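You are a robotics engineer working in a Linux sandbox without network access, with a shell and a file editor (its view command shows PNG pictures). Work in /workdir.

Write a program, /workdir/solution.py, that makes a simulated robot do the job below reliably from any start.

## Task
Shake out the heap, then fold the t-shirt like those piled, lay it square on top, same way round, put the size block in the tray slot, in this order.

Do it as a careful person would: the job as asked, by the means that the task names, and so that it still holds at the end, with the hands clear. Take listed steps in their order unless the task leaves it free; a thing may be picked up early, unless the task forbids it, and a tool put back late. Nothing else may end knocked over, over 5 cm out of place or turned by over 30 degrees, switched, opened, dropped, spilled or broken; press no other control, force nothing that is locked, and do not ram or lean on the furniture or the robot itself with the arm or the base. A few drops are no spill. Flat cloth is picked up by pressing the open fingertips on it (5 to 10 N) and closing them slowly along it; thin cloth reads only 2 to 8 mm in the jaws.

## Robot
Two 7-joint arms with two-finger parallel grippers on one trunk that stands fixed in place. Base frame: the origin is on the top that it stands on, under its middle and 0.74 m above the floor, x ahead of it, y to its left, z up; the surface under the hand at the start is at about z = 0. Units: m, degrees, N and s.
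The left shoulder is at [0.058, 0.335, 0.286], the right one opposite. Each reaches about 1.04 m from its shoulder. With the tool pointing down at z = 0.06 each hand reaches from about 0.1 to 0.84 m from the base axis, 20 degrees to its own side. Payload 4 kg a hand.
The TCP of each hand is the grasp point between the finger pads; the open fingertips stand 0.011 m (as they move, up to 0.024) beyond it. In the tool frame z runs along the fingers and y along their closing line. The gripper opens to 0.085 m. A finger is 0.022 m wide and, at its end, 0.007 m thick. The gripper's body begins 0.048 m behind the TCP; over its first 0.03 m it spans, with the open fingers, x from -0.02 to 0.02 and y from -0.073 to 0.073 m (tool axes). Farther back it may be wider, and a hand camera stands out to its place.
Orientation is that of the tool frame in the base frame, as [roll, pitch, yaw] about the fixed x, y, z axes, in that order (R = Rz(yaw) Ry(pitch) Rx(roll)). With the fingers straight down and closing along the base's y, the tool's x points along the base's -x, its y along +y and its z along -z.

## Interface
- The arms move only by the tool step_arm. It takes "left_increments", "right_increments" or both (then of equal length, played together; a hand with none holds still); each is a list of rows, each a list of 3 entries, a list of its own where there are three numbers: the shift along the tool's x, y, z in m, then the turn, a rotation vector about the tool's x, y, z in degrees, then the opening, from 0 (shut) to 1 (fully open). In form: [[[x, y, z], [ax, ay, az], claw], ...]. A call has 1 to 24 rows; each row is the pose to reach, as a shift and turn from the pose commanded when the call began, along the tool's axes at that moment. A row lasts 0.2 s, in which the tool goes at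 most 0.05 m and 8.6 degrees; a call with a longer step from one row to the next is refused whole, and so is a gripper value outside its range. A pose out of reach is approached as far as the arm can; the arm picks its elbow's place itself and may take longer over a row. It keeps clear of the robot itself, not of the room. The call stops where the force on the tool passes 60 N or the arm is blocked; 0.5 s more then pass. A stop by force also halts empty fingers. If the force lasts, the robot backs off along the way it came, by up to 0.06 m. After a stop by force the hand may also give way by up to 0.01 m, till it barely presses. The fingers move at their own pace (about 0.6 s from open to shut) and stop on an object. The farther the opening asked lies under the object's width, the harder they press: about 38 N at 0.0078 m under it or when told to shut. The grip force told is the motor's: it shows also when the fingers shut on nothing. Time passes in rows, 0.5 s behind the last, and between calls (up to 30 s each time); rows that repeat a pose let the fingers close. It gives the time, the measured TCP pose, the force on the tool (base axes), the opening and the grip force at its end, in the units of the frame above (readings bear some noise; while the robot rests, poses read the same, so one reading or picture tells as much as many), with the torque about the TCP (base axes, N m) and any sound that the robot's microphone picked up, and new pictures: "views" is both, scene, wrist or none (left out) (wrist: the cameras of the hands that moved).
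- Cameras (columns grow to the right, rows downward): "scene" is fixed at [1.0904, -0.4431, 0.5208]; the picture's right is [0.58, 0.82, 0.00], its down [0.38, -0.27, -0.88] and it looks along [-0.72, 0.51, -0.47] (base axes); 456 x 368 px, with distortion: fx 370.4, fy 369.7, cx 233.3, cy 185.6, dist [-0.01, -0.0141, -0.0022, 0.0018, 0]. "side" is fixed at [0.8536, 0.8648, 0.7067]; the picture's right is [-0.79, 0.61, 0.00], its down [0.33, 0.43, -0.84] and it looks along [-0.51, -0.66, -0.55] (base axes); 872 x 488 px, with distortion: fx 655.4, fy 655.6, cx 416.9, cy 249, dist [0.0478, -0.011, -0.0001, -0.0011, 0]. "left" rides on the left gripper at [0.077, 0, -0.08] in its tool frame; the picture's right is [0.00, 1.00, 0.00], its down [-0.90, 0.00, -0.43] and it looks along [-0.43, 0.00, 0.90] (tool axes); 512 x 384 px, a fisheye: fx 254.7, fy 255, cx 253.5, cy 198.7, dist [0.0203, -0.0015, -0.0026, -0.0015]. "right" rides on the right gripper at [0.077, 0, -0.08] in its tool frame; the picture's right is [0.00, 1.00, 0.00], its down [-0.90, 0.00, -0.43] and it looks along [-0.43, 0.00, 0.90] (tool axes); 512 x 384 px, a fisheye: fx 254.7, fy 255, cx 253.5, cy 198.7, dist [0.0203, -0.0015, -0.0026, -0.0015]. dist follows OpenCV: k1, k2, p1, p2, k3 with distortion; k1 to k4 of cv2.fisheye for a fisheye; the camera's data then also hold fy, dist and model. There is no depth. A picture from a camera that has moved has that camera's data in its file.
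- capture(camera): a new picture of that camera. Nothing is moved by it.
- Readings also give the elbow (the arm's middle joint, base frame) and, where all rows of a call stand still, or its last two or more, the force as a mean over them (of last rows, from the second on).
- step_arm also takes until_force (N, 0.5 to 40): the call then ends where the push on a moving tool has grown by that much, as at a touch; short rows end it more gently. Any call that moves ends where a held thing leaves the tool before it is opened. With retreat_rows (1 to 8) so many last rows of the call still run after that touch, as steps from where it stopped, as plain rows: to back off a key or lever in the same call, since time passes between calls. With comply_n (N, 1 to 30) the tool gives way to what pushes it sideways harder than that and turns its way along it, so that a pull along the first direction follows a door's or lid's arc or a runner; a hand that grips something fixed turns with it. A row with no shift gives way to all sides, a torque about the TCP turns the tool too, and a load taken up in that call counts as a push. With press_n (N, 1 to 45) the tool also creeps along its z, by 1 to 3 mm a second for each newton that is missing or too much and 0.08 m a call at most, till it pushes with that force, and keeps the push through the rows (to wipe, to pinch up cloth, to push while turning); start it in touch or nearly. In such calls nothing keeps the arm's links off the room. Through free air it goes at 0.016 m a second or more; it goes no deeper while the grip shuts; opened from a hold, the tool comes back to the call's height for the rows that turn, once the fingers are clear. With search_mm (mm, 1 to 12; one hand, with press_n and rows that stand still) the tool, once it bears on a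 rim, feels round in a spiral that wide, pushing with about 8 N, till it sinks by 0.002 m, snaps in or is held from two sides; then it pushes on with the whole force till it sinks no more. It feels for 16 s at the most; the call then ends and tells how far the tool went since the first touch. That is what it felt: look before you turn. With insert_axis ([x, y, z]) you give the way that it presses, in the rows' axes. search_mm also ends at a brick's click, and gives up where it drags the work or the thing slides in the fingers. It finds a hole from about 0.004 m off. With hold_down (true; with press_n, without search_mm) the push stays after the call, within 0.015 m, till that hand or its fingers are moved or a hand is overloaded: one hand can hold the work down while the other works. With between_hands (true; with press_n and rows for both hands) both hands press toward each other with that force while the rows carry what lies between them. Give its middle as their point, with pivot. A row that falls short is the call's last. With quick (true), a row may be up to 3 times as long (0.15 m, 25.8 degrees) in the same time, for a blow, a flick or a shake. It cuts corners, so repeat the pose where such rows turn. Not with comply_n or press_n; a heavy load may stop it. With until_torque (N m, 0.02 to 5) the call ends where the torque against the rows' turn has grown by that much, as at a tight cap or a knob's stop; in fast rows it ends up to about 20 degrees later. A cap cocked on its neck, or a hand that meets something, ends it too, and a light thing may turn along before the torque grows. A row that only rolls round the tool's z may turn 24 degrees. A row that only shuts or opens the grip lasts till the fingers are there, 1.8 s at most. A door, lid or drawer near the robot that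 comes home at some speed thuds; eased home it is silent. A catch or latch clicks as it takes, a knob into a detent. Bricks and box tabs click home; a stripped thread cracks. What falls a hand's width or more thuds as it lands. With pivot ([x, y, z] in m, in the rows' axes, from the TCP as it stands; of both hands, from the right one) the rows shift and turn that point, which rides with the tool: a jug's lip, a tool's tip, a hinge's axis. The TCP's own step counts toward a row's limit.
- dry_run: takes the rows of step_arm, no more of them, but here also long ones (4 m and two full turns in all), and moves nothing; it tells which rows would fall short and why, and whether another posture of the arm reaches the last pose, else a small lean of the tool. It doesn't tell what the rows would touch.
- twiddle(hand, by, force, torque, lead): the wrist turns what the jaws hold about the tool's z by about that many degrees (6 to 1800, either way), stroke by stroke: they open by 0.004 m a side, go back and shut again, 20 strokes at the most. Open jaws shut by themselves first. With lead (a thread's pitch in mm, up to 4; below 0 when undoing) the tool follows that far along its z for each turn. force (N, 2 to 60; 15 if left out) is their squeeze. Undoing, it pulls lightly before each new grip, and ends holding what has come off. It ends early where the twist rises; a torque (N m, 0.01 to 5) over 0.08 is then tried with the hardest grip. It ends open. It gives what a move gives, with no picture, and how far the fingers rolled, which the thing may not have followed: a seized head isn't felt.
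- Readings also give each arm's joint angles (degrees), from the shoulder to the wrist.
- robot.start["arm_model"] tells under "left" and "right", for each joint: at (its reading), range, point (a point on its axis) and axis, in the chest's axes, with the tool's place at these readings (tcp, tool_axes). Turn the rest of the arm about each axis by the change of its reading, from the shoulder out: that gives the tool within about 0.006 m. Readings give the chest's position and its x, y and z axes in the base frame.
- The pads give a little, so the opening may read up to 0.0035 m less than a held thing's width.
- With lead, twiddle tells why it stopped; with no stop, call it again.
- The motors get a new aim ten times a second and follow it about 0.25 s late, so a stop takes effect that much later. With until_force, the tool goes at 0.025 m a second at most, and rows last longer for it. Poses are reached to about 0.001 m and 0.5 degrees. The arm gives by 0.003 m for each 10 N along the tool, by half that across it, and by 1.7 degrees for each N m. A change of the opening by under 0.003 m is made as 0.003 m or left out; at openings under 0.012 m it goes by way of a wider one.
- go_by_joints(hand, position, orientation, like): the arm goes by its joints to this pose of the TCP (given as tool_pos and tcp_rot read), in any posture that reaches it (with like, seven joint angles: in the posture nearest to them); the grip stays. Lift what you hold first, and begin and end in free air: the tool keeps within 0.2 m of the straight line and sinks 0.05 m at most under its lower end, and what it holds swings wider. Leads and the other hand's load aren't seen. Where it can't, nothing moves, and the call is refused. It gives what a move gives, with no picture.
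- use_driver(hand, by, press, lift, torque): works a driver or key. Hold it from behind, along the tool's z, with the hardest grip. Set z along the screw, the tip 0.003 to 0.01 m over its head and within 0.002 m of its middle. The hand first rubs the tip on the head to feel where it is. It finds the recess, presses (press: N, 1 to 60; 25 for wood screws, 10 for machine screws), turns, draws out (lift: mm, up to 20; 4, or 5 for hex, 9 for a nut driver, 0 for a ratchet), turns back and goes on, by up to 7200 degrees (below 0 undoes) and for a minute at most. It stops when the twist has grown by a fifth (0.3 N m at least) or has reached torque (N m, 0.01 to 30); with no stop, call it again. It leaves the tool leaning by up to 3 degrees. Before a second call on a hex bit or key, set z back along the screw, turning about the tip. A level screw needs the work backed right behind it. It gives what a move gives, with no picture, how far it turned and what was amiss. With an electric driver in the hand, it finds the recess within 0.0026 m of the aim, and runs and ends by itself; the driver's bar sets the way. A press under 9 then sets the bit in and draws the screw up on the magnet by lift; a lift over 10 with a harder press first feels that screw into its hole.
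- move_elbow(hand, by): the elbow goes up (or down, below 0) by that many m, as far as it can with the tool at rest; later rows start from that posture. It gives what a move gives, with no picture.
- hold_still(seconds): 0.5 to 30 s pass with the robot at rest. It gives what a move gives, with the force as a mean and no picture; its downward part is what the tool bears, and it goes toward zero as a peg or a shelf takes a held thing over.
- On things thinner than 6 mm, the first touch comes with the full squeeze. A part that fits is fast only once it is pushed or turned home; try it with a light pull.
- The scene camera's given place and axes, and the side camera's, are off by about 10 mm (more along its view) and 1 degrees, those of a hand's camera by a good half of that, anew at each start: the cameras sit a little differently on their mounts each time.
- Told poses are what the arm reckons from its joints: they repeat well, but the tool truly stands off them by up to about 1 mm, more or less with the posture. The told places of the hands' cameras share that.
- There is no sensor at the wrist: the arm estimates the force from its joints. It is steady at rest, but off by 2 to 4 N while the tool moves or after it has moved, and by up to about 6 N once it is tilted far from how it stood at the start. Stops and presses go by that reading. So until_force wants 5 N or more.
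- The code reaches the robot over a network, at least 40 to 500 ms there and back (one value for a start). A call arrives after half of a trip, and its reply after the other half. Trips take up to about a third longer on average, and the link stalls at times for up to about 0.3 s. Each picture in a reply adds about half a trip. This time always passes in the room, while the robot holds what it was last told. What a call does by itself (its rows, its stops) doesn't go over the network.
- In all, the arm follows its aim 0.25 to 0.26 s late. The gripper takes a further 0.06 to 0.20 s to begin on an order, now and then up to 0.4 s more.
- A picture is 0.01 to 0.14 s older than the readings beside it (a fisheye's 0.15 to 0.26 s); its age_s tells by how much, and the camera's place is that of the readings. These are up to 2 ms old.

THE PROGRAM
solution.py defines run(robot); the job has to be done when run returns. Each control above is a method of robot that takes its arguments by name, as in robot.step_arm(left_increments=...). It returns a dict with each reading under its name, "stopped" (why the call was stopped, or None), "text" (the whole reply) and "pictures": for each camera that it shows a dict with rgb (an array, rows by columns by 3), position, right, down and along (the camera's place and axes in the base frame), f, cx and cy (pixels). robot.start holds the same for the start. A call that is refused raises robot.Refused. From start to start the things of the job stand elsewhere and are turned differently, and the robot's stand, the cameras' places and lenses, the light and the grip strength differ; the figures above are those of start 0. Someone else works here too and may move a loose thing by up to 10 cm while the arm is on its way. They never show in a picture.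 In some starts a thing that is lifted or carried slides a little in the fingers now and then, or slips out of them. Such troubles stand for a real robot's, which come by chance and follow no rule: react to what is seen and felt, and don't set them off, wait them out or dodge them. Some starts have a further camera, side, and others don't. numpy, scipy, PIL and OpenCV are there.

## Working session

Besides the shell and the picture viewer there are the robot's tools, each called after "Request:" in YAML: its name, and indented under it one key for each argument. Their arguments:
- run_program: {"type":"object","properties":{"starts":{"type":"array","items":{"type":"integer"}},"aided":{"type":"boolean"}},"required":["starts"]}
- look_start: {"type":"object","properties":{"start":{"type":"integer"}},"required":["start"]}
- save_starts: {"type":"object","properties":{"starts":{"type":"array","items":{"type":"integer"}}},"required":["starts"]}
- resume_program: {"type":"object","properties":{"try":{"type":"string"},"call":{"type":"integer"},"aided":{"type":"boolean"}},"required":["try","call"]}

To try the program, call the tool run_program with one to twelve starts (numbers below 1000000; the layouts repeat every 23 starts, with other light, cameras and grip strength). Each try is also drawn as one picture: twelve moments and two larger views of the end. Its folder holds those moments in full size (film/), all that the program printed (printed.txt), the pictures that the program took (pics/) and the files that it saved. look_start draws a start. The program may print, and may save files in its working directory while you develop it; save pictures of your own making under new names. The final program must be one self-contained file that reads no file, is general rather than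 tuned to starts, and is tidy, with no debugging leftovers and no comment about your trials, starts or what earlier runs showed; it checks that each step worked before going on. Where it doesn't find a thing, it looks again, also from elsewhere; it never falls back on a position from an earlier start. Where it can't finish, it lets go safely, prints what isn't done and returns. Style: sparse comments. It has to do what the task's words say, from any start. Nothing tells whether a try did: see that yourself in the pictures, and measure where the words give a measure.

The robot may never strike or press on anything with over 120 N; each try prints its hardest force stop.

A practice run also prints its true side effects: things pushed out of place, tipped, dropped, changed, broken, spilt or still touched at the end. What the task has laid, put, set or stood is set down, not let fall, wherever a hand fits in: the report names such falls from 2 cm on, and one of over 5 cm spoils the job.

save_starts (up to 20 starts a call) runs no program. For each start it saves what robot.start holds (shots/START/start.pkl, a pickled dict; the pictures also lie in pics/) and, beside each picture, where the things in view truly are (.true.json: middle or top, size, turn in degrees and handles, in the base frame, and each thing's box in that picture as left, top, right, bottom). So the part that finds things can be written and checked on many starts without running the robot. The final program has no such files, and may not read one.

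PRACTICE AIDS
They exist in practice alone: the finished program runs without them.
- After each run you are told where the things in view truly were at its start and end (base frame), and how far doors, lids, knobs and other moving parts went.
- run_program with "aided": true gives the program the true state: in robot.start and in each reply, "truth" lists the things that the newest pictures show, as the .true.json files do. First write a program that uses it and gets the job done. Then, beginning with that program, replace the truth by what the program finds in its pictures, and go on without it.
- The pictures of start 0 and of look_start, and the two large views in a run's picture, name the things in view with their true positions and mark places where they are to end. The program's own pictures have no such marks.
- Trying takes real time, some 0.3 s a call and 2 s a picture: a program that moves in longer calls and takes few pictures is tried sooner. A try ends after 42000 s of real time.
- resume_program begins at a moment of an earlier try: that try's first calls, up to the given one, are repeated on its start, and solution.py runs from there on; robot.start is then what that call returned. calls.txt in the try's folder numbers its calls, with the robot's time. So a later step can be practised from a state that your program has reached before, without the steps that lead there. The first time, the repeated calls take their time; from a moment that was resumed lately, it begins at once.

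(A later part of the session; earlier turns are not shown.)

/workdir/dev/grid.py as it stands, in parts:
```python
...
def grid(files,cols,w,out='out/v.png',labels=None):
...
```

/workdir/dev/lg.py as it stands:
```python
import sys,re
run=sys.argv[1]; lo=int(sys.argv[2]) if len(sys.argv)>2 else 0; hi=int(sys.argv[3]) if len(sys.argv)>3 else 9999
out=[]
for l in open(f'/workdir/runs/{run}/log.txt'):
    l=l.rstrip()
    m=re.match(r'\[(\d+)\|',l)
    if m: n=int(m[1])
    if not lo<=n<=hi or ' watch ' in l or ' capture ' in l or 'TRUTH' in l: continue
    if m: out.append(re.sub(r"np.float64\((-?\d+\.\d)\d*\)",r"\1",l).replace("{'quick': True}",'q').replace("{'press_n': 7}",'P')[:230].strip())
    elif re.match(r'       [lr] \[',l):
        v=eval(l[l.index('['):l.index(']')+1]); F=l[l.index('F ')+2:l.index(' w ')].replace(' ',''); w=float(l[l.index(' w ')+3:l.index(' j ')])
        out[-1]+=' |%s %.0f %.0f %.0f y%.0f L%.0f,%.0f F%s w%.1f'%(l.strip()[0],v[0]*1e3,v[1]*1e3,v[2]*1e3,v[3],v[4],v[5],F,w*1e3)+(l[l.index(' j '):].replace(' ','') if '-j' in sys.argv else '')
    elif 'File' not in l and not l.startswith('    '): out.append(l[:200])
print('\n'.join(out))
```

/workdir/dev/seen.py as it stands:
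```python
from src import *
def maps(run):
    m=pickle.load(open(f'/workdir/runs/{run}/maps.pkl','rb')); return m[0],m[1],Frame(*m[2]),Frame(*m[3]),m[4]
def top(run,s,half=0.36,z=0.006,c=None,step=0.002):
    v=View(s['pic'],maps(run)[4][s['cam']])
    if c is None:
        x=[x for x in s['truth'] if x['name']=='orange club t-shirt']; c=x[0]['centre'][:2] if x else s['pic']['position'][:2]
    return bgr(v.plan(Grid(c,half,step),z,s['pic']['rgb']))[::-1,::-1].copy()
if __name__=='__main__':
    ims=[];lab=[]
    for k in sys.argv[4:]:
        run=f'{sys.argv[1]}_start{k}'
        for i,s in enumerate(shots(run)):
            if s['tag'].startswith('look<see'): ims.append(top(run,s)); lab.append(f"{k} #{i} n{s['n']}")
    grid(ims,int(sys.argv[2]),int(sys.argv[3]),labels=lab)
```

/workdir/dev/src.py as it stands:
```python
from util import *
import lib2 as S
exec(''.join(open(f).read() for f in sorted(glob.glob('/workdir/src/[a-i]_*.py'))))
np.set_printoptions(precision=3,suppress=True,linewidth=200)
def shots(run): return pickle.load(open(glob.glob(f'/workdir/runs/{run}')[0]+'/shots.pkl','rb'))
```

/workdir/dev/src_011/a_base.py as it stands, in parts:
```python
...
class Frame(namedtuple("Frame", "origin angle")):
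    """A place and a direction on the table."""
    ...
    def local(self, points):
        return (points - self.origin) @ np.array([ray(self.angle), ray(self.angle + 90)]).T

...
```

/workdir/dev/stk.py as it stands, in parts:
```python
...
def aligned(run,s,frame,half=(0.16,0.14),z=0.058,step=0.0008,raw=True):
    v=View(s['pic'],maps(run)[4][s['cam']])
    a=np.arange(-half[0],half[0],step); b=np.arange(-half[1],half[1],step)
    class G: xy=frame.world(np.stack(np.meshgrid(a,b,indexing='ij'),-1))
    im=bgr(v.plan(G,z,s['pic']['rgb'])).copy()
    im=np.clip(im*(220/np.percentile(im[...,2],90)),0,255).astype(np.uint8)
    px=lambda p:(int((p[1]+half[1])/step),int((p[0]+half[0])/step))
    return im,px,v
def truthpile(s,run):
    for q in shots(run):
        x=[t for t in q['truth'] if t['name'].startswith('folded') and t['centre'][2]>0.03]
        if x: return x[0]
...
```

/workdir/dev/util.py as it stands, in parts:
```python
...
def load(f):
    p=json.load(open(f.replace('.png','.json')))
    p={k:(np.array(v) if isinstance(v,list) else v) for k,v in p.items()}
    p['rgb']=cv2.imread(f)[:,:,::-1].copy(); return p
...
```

View /workdir/runs/012_start17/film.png

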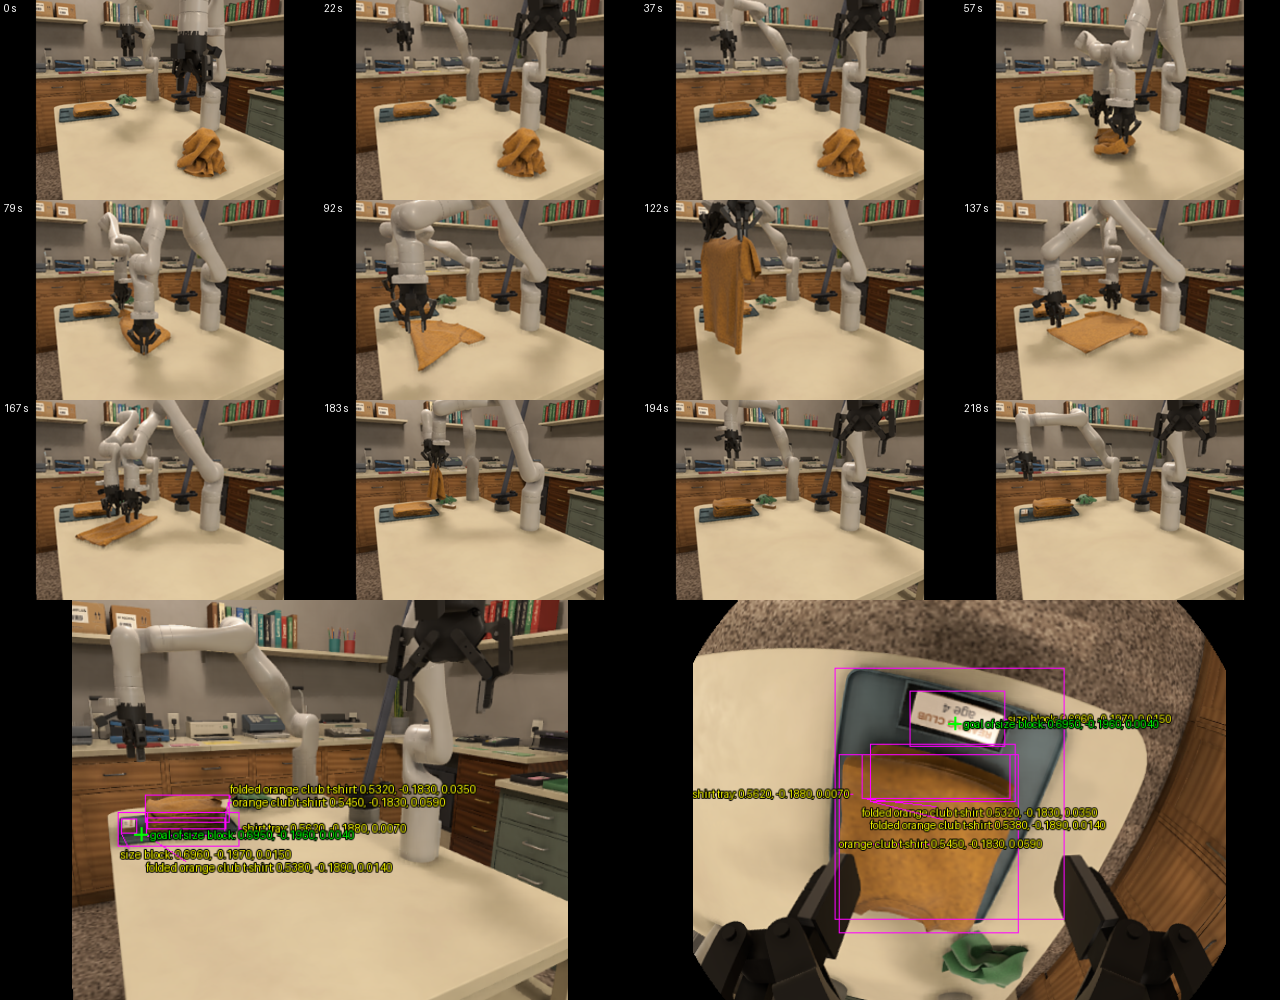

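```bash
cd /workdir && for s in 17 22 9 13 12; do grep -h "TRUTH stacked" runs/012_start$s/log.txt | cut -c1-500; done; cat shots/17/pics/000_scene.true.json 2>/dev/null | python -c "import json,sys; [print(x) for x in json.load(sys.stdin)]" || ls shots/17 shots/17/pics; cat dev/stk.py; ls runs/012_start17/pics | head -50
```

```text
[81|192.8|5911] TRUTH stacked {'centre': [0.545, -0.183, 0.059], 'corners': [[0.437, -0.092, 0.061], [0.438, -0.27, 0.056], [0.63, -0.273, 0.064], [0.648, -0.104, 0.066]], 'top_z': 0.079, 'own_corners': [[0.449, -0.217, 0.06], [0.459, -0.163, 0.057], [0.505, -0.186, 0.051], [0.497, -0.13, 0.064]], 'lies_open': 0.26, 'neck': [0.432, -0.165, 0.047]}
[81|235.1|6940] TRUTH stacked {'centre': [0.491, -0.107, 0.062], 'corners': [[0.576, -0.021, 0.068], [0.378, -0.031, 0.054], [0.387, -0.206, 0.055], [0.583, -0.189, 0.063]], 'top_z': 0.086, 'own_corners': [[0.415, -0.131, 0.052], [0.415, -0.089, 0.057], [0.442, -0.097, 0.065], [0.443, -0.057, 0.076]], 'lies_open': 0.26, 'neck': [0.381, -0.117, 0.047]}
[103|245.7|7693] TRUTH stacked {'centre': [0.258, -0.166, 0.06], 'corners': [[0.379, -0.156, 0.074], [0.211, -0.032, 0.055], [0.123, -0.169, 0.054], [0.28, -0.288, 0.064]], 'top_z': 0.08, 'own_corners': [[0.16, -0.146, 0.052], [0.215, -0.083, 0.052], [0.22, -0.151, 0.058], [0.254, -0.093, 0.074]], 'lies_open': 0.27, 'neck': [0.173, -0.09, 0.047]}
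[79|217.9|6291] TRUTH stacked {'centre': [0.532, -0.342, 0.063], 'corners': [[0.618, -0.254, 0.072], [0.414, -0.264, 0.055], [0.423, -0.431, 0.054], [0.619, -0.424, 0.069]], 'top_z': 0.086, 'own_corners': [[0.456, -0.362, 0.051], [0.441, -0.345, 0.054], [0.511, -0.367, 0.058], [0.479, -0.292, 0.067]], 'lies_open': 0.25, 'neck': [0.425, -0.341, 0.047]}
[81|227.0|6522] TRUTH stacked {'centre': [0.54, -0.483, 0.064], 'corners': [[0.633, -0.402, 0.056], [0.424, -0.411, 0.05], [0.429, -0.57, 0.055], [0.637, -0.559, 0.068]], 'top_z': 0.09, 'own_corners': [[0.467, -0.496, 0.055], [0.469, -0.479, 0.052], [0.491, -0.473, 0.066], [0.484, -0.429, 0.067]], 'lies_open': 0.25, 'neck': [0.425, -0.486, 0.053]}
time_s
things
from seen import *
import sys
def aligned(run,s,frame,half=(0.16,0.14),z=0.058,step=0.0008,raw=True):
    v=View(s['pic'],maps(run)[4][s['cam']])
    a=np.arange(-half[0],half[0],step); b=np.arange(-half[1],half[1],step)
    class G: xy=frame.world(np.stack(np.meshgrid(a,b,indexing='ij'),-1))
    im=bgr(v.plan(G,z,s['pic']['rgb'])).copy()
    im=np.clip(im*(220/np.percentile(im[...,2],90)),0,255).astype(np.uint8)
    px=lambda p:(int((p[1]+half[1])/step),int((p[0]+half[0])/step))
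    return im,px,v
def truthpile(s,run):
    for q in shots(run):
        x=[t for t in q['truth'] if t['name'].startswith('folded') and t['centre'][2]>0.03]
        if x: return x[0]
if __name__=='__main__':
    ims=[];lab=[]
    for k in sys.argv[2:]:
        run=f'{sys.argv[1]}_start{k}'; sh=shots(run)
        for s in [s for s in sh if s['tag'].startswith('look<flaws') or s['tag'].startswith('look<is_neat')]:
            pile=maps(run)[3]; t=truthpile(s,run); P=Frame(np.array(t['centre'][:2]),pile.angle)
            im,px,v=aligned(run,s,P)
            cv2.rectangle(im,px((-0.1145,-0.0945)),px((0.1145,0.0945)),(255,255,255),1); cv2.line(im,px((0.06,0)),px((0.15,0)),(255,255,255),1)
            x=[x for x in s['truth'] if x['name']=='orange club t-shirt'][0]
            print(k,'top',x['top_z'],x['lies_open'],'corners',np.round(np.c_[P.local(np.array(x['corners'])[:,:2]),np.array(x['corners'])[:,2]]*1000).astype(int).tolist(),'own',np.round(np.c_[P.local(np.array(x['own_corners'])[:,:2]),np.array(x['own_corners'])[:,2]]*1000).astype(int).tolist(),'neck',np.round(P.local(np.array(x['neck'][:2]))*1000))
            ims.append(im); lab.append(k)
    grid(ims,6,320,labels=lab)
000_left.json
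000_left.png
000_right.json
000_right.png
000_scene.json
000_scene.png
000_side.json
000_side.png
006_left.json
006_left.png
007_right.json
007_right.png
009_left.json
009_left.png
010_right.json
010_right.png
013_right.json
013_right.png
015_right.json
015_right.png
018_right.json
018_right.png
020_left.json
020_left.png
023_right.json
023_right.png
025_left.json
025_left.png
027_left.json
027_left.png
034_right.json
034_right.png
044_left.json
044_left.png
056_left.json
056_left.png
059_left.json
059_left.png
071_left.json
071_left.png
073_left.json
073_left.png
085_right.json
085_right.png
087_left.json
087_left.png
094_scene.json
094_scene.png
096_scene.json
096_scene.png
```

```bash
cd /workdir && python dev/stk.py 012 17 22 9 13 12 7 && python - <<'E'
import json
for x in json.load(open('shots/17/pics/000_scene.true.json'))['things']: print(x)
E
```

```text
17 top 0.079 0.26 corners [[98, -88, 61], [91, 90, 56], [-101, 87, 64], [-113, -83, 66]] own [[82, 37, 60], [74, -18, 57], [27, 4, 51], [37, -52, 64]] neck [101. -15.]
22 top 0.086 0.26 corners [[-111, -76, 68], [88, -82, 54], [93, 93, 55], [-104, 92, 63]] own [[59, 20, 52], [55, -22, 57], [29, -11, 65], [25, -51, 76]] neck [92.  4.]
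9 top 0.08 0.27 corners [[-105, -80, 74], [104, -74, 55], [88, 88, 54], [-109, 85, 64]] own [[73, 47, 52], [69, -36, 52], [23, 14, 58], [32, -52, 74]] neck [98. -5.]
13 top 0.086 0.25 corners [[-111, -83, 72], [93, -82, 55], [92, 85, 54], [-104, 87, 69]] own [[56, 17, 51], [70, 0, 54], [1, 25, 58], [30, -51, 67]] neck [86. -5.]
12 top 0.09 0.25 corners [[-116, -76, 56], [93, -80, 50], [98, 79, 55], [-110, 81, 68]] own [[56, 7, 55], [53, -9, 52], [30, -14, 66], [34, -58, 67]] neck [97. -5.]
7 top 0.082 0.26 corners [[-120, -78, 65], [83, -93, 48], [83, 89, 66], [-117, 78, 73]] own [[78, 69, 50], [76, -17, 53], [27, 11, 58], [19, -41, 72]] neck [ 88. -15.]
{'name': 'orange club t-shirt', 'centre': [0.292, 0.557, 0.034], 'corners': [[0.3, 0.662, 0.002], [0.202, 0.466, 0.006], [0.289, 0.448, 0.013], [0.401, 0.564, 0.009]], 'top_z': 0.12, 'own_corners': [[0.302, 0.489, 0.002], [0.295, 0.544, 0.001], [0.38, 0.599, 0.001], [0.22, 0.486, 0.005]], 'lies_open': 0.21, 'neck': [0.283, 0.648, 0.002], 'box': [259, 234, 351, 326]}
{'name': 'size block', 'centre': [0.3, -0.187, 0.011], 'size': [0.09, 0.034, 0.022], 'yaw': -56.0, 'tilt': 0, 'foot_top_z': [0.0, 0.022], 'box': [159, 191, 184, 201]}
{'name': 'tray slot', 'top': [0.695, -0.196, 0.004], 'size': [0.11, 0.044], 'yaw': 87.0}
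{'name': 'folded orange club t-shirt', 'centre': [0.532, -0.183, 0.035], 'size': [0.189, 0.229, 0.021], 'yaw': 88.0, 'tilt': 0, 'foot_top_z': [0.025, 0.046], 'box': [69, 187, 141, 210]}
{'name': 'folded orange club t-shirt', 'centre': [0.538, -0.189, 0.014], 'size': [0.189, 0.229, 0.021], 'yaw': 85.0, 'tilt': 0, 'foot_top_z': [0.004, 0.025], 'box': [68, 200, 140, 216]}
```

View /workdir/out/v.png

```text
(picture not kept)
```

```bash
cd /workdir && cat > dev/stk2.py <<'E'
from stk import *
ims=[];lab=[]
for k in sys.argv[2:]:
    run=f'{sys.argv[1]}_start{k}'; sh=shots(run)
    s=[s for s in sh if s['tag'].startswith('look<look_at_pile')][0]
    pile=maps(run)[3]; t=truthpile(s,run); P=Frame(np.array(t['centre'][:2]),pile.angle)
    im,px,v=aligned(run,s,P,z=0.04)
    cv2.rectangle(im,px((-0.1145,-0.0945)),px((0.1145,0.0945)),(255,255,255),1); cv2.line(im,px((0.06,0)),px((0.15,0)),(255,255,255),1)
    print(k,P.local(pile.origin),t['yaw'],pile.angle)
    ims.append(im); lab.append(k)
grid(ims,6,320,labels=lab)
E
python dev/stk2.py 012 17 22 9 13 12 7
```

```text
17 [-0.005  0.   ] 88.0 178.1523895263672
22 [-0.004  0.002] 94.0 184.68589973449707
9 [-0.005  0.002] 52.0 141.84276962280273
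13 [-0.008  0.001] 92.0 182.68377494812012
12 [-0.006 -0.   ] 93.0 183.6329493522644
7 [-0.005  0.   ] 94.0 184.39870595932007
```

View /workdir/out/v.png

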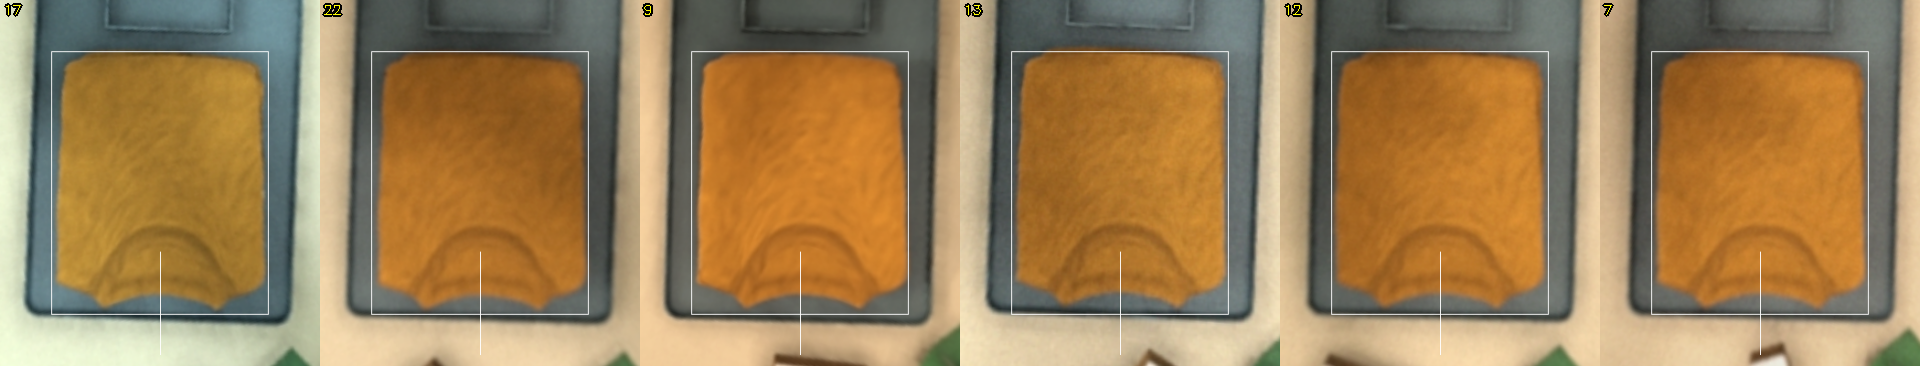

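```bash
cd /workdir && grep -l "left the tool" runs/*/log.txt runs/*/printed.txt runs/*/calls.txt 2>/dev/null; grep -h "left the tool" runs/*/log.txt | cut -c1-200; echo; for r in runs/*/; do n=$(grep -c "set_down" $r/log.txt 2>/dev/null); [ "${n:-0}" -gt 0 ] && echo -n "$(basename $r):$n "; done; echo; ls runs | cut -d_ -f1 | uniq -c; head -5 runs/012_start5/calls.txt | cut -c1-300; python dev/lg.py 012_start9 | cut -c1-200 | head -50
```

```text
runs/010_start17/log.txt
runs/012_start5/log.txt
runs/004_start12/printed.txt
[22|43.0|326]  grab<<module> (4)  stopped in row 3 (left hand): the held thing left the tool; the commanded pose is now the measured one 
[96|226.2|6416]  set_down<<module> (13)  stopped in row 4 (right hand): the held thing left the tool; the commanded pose is now the measured one 

009_start1:4 009_start15:4 009_start16:4 009_start19:4 009_start21:4 009_start22:4 009_start7:10 009_start9:10 012_start0:4 012_start1:4 012_start13:4 012_start17:4 012_start19:4 012_start2:4 012_start5:5 012_start7:4 012_start9:4 
      1 003
      4 004
     12 005
      1 006
      1 007
      2 008
     12 009
     12 010
     12 011
     12 012
1 8.8 s go_by_joints
2 16.6 s go_by_joints
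3 18.0 s step_arm
4 18.3 s capture
5 18.8 s capture
[1|8.3|35] go_by_joints unwind<survey (0) |l 500 420 400 y-180 L-0,-0 F[0.1,-0.4,-0.2] w85.2
[2|15.8|66] go_by_joints unwind<survey (0) |r 500 -300 400 y-180 L0,0 F[-1.1,2.5,-0.3] w85.2
[3|16.8|70]  survey<<module> (2) q |l 500 420 400 y-180 L0,0 F[0.1,-1.3,-0.4] w85.2 |r 501 -249 400 y-180 L-0,-0 F[-0.1,-0.2,-0.2] w85.2
[6|19.0|82]  survey<<module> (4) q |l 330 420 399 y-225 L0,-0 F[-0.6,0.9,0.6] w85.2 |r 330 -251 400 y-135 L-0,0 F[0.3,1.3,0.6] w85.2
[9|21.6|95]  look<calibrate (6) q |l 359 681 360 y-150 L-0,0 F[-0.9,-0.6,0.1] w85.2 |r 261 -176 356 y-143 L0,-0 F[-0.6,-0.8,0.7] w85.2
[11|23.9|105]  look<calibrate (6) q |l 361 679 360 y-150 L0,-0 F[-0.4,-1.3,0.8] w85.2 |r 245 -151 257 y-228 L-0,-0 F[0.8,-0.9,0.1] w85.2
[13|27.6|118]  look<calibrate (11) q |l 360 680 360 y-150 L-0,0 F[0.2,-1.4,0.1] w85.2 |r 282 -198 256 y-57 L-0,0 F[-0.4,2.9,-0.6] w85.2
[15|31.6|137]  look<survey (9) q |l 265 -160 348 y-248 L-0,-0 F[0.1,-0.9,0.6] w85.2 |r 359 -420 360 y-190 L0,0 F[-0.7,1.3,-1.0] w85.2
[17|35.3|152]  look<look_at_pile (9) q |l 359 680 360 y-150 L-0,-0 F[1.1,0.0,1.5] w85.2 |r 249 -190 316 y-143 L-0,-0 F[0.5,0.0,0.7] w85.2
[18|35.3|154] tray Frame(origin=array([ 0.268, -0.176]), angle=320.3) pile Frame(origin=array([ 0.25 , -0.158]), angle=141.84276962280273) [0.219 0.181] block Frame(origin=array([ 0.084, -0.054]), ang
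[19|37.2|161]  look<see (4) q |l 411 482 446 y-157 L0,0 F[-0.7,0.1,0.4] w85.2 |r 359 -421 359 y-190 L-0,0 F[-1.0,2.1,0.3] w85.2
[21|39.5|171]  look<see (3) q |l 537 561 442 y-154 L5,3 F[-0.9,-0.5,-0.1] w85.2 |r 361 -420 360 y-190 L0,-0 F[-1.0,0.8,0.7] w85.2
[23|41.3|180]  grab<<module> (3) q |l 560 570 172 y-158 L0,-0 F[0.9,-1.0,2.2] w67.9
[24|48.1|697]  grab<<module> (5) |l 558 571 74 y-158 L0,0 F[-0.6,-0.1,0.8] w4.3
[25|50.9|884]  trail<<module> (6) q |l 400 216 356 y-158 L-0,-0 F[0.1,-1.1,-1.6] w4.3 |r 361 -420 360 y-190 L-0,-0 F[-1.4,1.5,0.8] w85.2
[26|55.2|1057]  trail<<module> (15) |l 402 542 46 y-158 L-0,0 F[-0.5,-0.4,-0.1] w4.3 |r 384 177 347 y-123 L2,3 F[-2.2,0.9,0.0] w85.2
[28|57.0|1122]  pinch<take (4) q |r 361 346 53 y-94 L1,6 F[-1.4,1.2,4.9] w42.8
[29|57.9|1157]  pinch<take (1) |r 359 341 1 y-94 L0,5 F[-0.7,2.2,0.9] w42.4
[30|61.4|1324]  pinch<take (9) P |r 361 341 2 y-94 L0,4 F[0.8,1.2,7.2] w3.6
[31|63.8|1435]  release<<module> (5) |l 401 542 135 y-158 L0,0 F[-0.5,-0.7,1.0] w60.0
[32|66.3|1524]  trail<open_up (6) q |l 360 680 360 y-150 L-0,-0 F[-0.3,-0.5,-0.1] w85.2 |r 402 497 463 y-94 L21,52 F[-6.1,2.7,-1.5] w3.6
[33|70.7|1668]  trail<open_up (15) |l 392 453 346 y-160 L0,-0 F[-1.0,0.5,0.7] w85.2 |r 400 46 47 y-94 L0,0 F[-0.8,1.7,-1.0] w3.6
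[35|73.3|1750]  pinch<take (5) q |l 448 476 41 y-100 L0,0 F[-0.3,-1.0,-0.5] w42.4
[36|74.0|1776]  pinch<take (1) |l 445 477 6 y-100 L-0,-0 F[-0.9,-1.1,0.5] w42.8
[37|82.4|2170]  pinch<take (9) P |l 447 478 4 y-100 L0,0 F[0.8,-0.2,6.8] w7.6
[38|85.1|2283]  carry<shake_and_lay (5) q |l 421 539 345 y-94 L-1,-0 F[-0.2,-0.5,0.2] w4.8 |r 420 89 351 y-88 L0,0 F[0.1,1.1,0.1] w3.6
[39|89.5|2471]  carry<shake_and_lay (12) q |l 220 516 350 y-94 L0,0 F[-0.2,-1.3,0.4] w4.8 |r 220 68 351 y-88 L-0,-0 F[-0.5,0.8,-1.2] w3.6
[40|93.2|2638]  carry<shake_and_lay (12) |l 620 520 20 y-94 L0,-0 F[-0.8,-0.4,0.4] w4.8 |r 621 69 18 y-88 L0,0 F[-0.8,0.6,-0.6] w3.6
[41|96.3|2725]  release<shake_and_lay (6) |l 635 519 132 y-94 L0,-0 F[-0.2,0.0,0.3] w33.6 |r 635 69 134 y-88 L1,1 F[-1.7,0.4,-0.1] w34.3
[42|99.7|2737]  look<see (7) q |l 509 261 446 y-189 L2,-0 F[0.5,-0.3,-0.9] w85.2 |r 360 -419 360 y-190 L-0,-0 F[-1.1,0.5,-0.1] w85.2
[44|102.0|2747]  pinch<take (5) q |l 543 329 44 y-180 L-0,0 F[-0.6,-0.5,0.3] w43.2
[45|102.8|2768]  pinch<take (1) |l 542 330 8 y-180 L0,0 F[-0.6,0.1,1.7] w43.2
[46|106.2|2965]  pinch<take (9) P |l 543 330 8 y-180 L1,-0 F[-1.4,-0.3,6.2] w6.7
[47|108.7|3091]  trail<<module> (5) q |l 403 215 355 y-180 L-1,-0 F[0.0,0.3,-1.3] w6.5 |r 360 -421 359 y-190 L0,-0 F[-0.6,0.7,0.2] w85.2
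[48|113.1|3299]  trail<<module> (15) |l 400 543 46 y-180 L-0,-0 F[0.2,-0.2,1.3] w6.5 |r 385 176 345 y-123 L2,3 F[-1.1,0.5,-0.5] w85.2
[50|115.2|3398]  pinch<take (4) q |r 429 297 40 y-81 L-0,4 F[-0.9,1.6,-2.0] w42.8
[51|116.1|3444]  pinch<take (1) |r 428 301 7 y-81 L-0,4 F[-0.7,1.0,0.0] w43.2
[52|119.5|3599]  pinch<take (9) P |r 427 303 1 y-80 L-0,4 F[-3.2,-0.5,7.5] w4.0
[53|122.2|3716]  release<<module> (5) |l 399 543 135 y-180 L-0,-0 F[-0.8,-1.0,1.4] w59.2
[54|125.0|3826]  trail<open_up (7) q |l 361 679 360 y-150 L0,0 F[-0.9,0.4,1.0] w85.2 |r 403 494 468 y-81 L22,52 F[-5.4,2.9,-0.7] w4.0
[55|129.3|3973]  trail<open_up (15) |l 392 453 346 y-160 L-0,0 F[-0.7,1.1,1.1] w85.2 |r 400 45 49 y-81 L0,0 F[-2.1,1.7,-0.9] w4.0
[57|131.3|4057]  pinch<take (4) q |l 441 478 41 y-111 L0,-0 F[-0.5,-0.1,0.9] w42.8
[58|132.8|4139]  pinch<take (1) |l 440 478 6 y-111 L0,-0 F[-0.7,0.0,-0.3] w42.8
[59|136.2|4329]  pinch<take (9) P |l 442 478 3 y-111 L0,-0 F[-0.2,-0.2,6.4] w3.6
[60|138.2|4439]  carry<shake_and_lay (5) q |l 420 537 346 y-106 L-0,0 F[-1.4,-0.2,-0.9] w3.6 |r 420 89 350 y-75 L-0,-0 F[-0.4,2.4,-1.0] w4.0
[61|143.2|4691]  carry<shake_and_lay (12) q |l 220 517 350 y-106 L0,-0 F[-0.2,-0.1,-0.7] w3.6 |r 221 69 350 y-75 L0,-0 F[-0.3,1.3,-0.2] w4.0
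[62|146.4|4870]  carry<shake_and_lay (12) |l 621 520 18 y-106 L0,-0 F[-0.9,-0.8,0.3] w3.6 |r 620 68 17 y-75 L0,-0 F[0.1,-0.3,-1.7] w4.0
[63|149.3|4939]  release<shake_and_lay (6) |l 635 520 134 y-106 L0,0 F[-0.1,0.4,1.3] w34.3 |r 635 68 134 y-75 L1,1 F[-1.1,0.7,0.1] w34.0
[64|152.7|4950]  look<see (8) q |l 507 261 445 y-189 L2,-0 F[0.2,-1.1,0.1] w85.2 |r 359 -420 360 y-190 L-0,0 F[-0.7,0.8,1.3] w85.2
[66|156.1|4963]  look<is_face_up (4) q |l 403 212 157 y-199 L0,-0 F[-1.2,-0.8,1.3] w85.2 |r 360 -420 360 y-190 L0,-0 F[-0.6,1.4,0.5] w85.2
```

```bash
cd /workdir && cat dev/seen.py dev/op.py dev/fake.py; ls dev
```

```text
from src import *
def maps(run):
    m=pickle.load(open(f'/workdir/runs/{run}/maps.pkl','rb')); return m[0],m[1],Frame(*m[2]),Frame(*m[3]),m[4]
def top(run,s,half=0.36,z=0.006,c=None,step=0.002):
    v=View(s['pic'],maps(run)[4][s['cam']])
    if c is None:
        x=[x for x in s['truth'] if x['name']=='orange club t-shirt']; c=x[0]['centre'][:2] if x else s['pic']['position'][:2]
    return bgr(v.plan(Grid(c,half,step),z,s['pic']['rgb']))[::-1,::-1].copy()
if __name__=='__main__':
    ims=[];lab=[]
    for k in sys.argv[4:]:
        run=f'{sys.argv[1]}_start{k}'
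        for i,s in enumerate(shots(run)):
            if s['tag'].startswith('look<see'): ims.append(top(run,s)); lab.append(f"{k} #{i} n{s['n']}")
    grid(ims,int(sys.argv[2]),int(sys.argv[3]),labels=lab)
from seen import *
import sys
ims=[];lab=[]
for k in sys.argv[4:]:
    run=f'{sys.argv[1]}_start{k}'
    sh=shots(run); n0=([s['n'] for s in sh if 'fold_sides' in s['tag']]+[1e9])[0]
    for i,s in enumerate(sh):
        if (s['tag'].startswith('look<see') or s['tag'].startswith('trail')) and s['n']<n0:
            im=top(run,s,0.33); x=[x for x in s['truth'] if x['name']=='orange club t-shirt'][0]; c=np.array(x['centre'][:2])
            for p,t in zip(x['own_corners']+[x['neck']],'HHSSN'):
                q=(0.33-(np.array(p[:2])-c))/0.002; cv2.putText(im,t,(int(q[1])-5,int(q[0])+5),0,0.5,(255,0,0),2)
            ims.append(im); lab.append(f"{k} #{i} n{s['n']}")
grid(ims,int(sys.argv[2]),int(sys.argv[3]),labels=lab)
"""Kinematic stand-in for the robot: checks row limits and catches coding errors."""
import pickle, json, numpy as np, sys
from scipy.spatial.transform import Rotation as Rot
class Fake:
    class Refused(Exception): pass
    def __init__(s,k,draw=None):
        s.start=pickle.load(open(f'/workdir/shots/{k}/start.pkl','rb'))
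        T={}
        for c in ('scene','side','left','right'):
            for x in json.load(open(f'/workdir/shots/{k}/pics/000_{c}.true.json'))['things']: T[x['name']]=x
        s.truth=list(T.values()); s.start['truth']=s.truth
        s.r={a:b for a,b in s.start.items() if a!='pictures'}; s.draw=draw; s.rows=0
    def _set(s,h,P,R):
        s.r[h+'_tool_pos']=np.round(P,4).tolist(); s.r[h+'_tcp_rot']=Rot.from_matrix(R).as_euler('xyz',degrees=True).tolist()
    def step_arm(s,quick=False,**kw):
        s.r=dict(s.r); n=0
        for h in ('left','right'):
            rows=kw.get(h+'_increments')
            if rows is None: continue
            assert 1<=len(rows)<=24; n=len(rows)
            P=np.array(s.r[h+'_tool_pos']); R=Rot.from_euler('xyz',s.r[h+'_tcp_rot'],degrees=True).as_matrix()
            p0,r0=np.zeros(3),Rot.identity(); m=3 if quick else 1; sg=-1 if h=='left' else 1; j=list(s.r[h+'_joint angles'])
            sh=np.array([0.06,0.33*-sg])
            for p,rv,c in rows:
                r=Rot.from_rotvec(rv,degrees=True); d=(r0.inv()*r).as_rotvec(degrees=True)
                if np.linalg.norm(np.array(p)-p0)>0.05*m or np.linalg.norm(d)>8.6*m: raise s.Refused(f'{h} step {np.linalg.norm(np.array(p)-p0)} {np.linalg.norm(d)}')
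                a=(P+R@p0)[:2]-sh; b=(P+R@p)[:2]-sh
                j[6]+=sg*(-d[2]-np.degrees(np.arctan2(a[0]*b[1]-a[1]*b[0],a@b)))
                if abs(j[6])>175: print('J7 limit',h,j[6])
                W=P+R@p-0.3095*(R@r.as_matrix())[:,2]-np.r_[sh,0.286]
                if not 0.243<np.linalg.norm(W)<0.735: print('REACH',h,np.round(P+R@p,3),round(np.linalg.norm(W),3))
                p0,r0=np.array(p),r
            s._set(h,P+R@p0,R@r0.as_matrix()); s.r[h+'_joint angles']=j
            s.r[h+'_gripper_width']=max(0.006,c*0.085)
        s.r['t']+=0.2*n+0.8
        return s.r
    def go_by_joints(s,hand,position,orientation,like=None):
        s.r=dict(s.r); s._set(hand,np.array(position),Rot.from_euler('xyz',orientation,degrees=True).as_matrix()); s.r[hand+'_joint angles']=like; return s.r
    def hold_still(s,seconds): return s.r
    def capture(s,camera):
        p=dict(s.start['pictures'][camera])
        if camera in('left','right'):
            P=np.array(s.r[camera+'_tool_pos']); R=Rot.from_euler('xyz',s.r[camera+'_tcp_rot'],degrees=True).as_matrix()
            p.update(position=P+R@[0.077,0,-0.08],right=R@[0,1,0],down=R@[-0.9023,0,-0.4311],along=R@[-0.4311,0,0.9023])
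            if s.draw: p['rgb']=s.draw(p)
        return dict(s.r,pictures={camera:p},truth=s.truth)
chk.py
combo.py
dry.py
e1.py
e2.py
e3.py
fake.py
grid.py
lg.py
lib0.py
lib1.py
lib2.py
m11.py
meas.py
mont.py
op.py
p1.py
p2.py
p3.py
p4.py
p5.py
seen.py
sh.py
src.py
src_010
src_011
stk.py
stk2.py
summ.py
summ2.py
t1.py
util.py
v10.py
v11.py
v12.py
v13.py
v5.py
v6.py
v7.py
v8.py
v9.py
```

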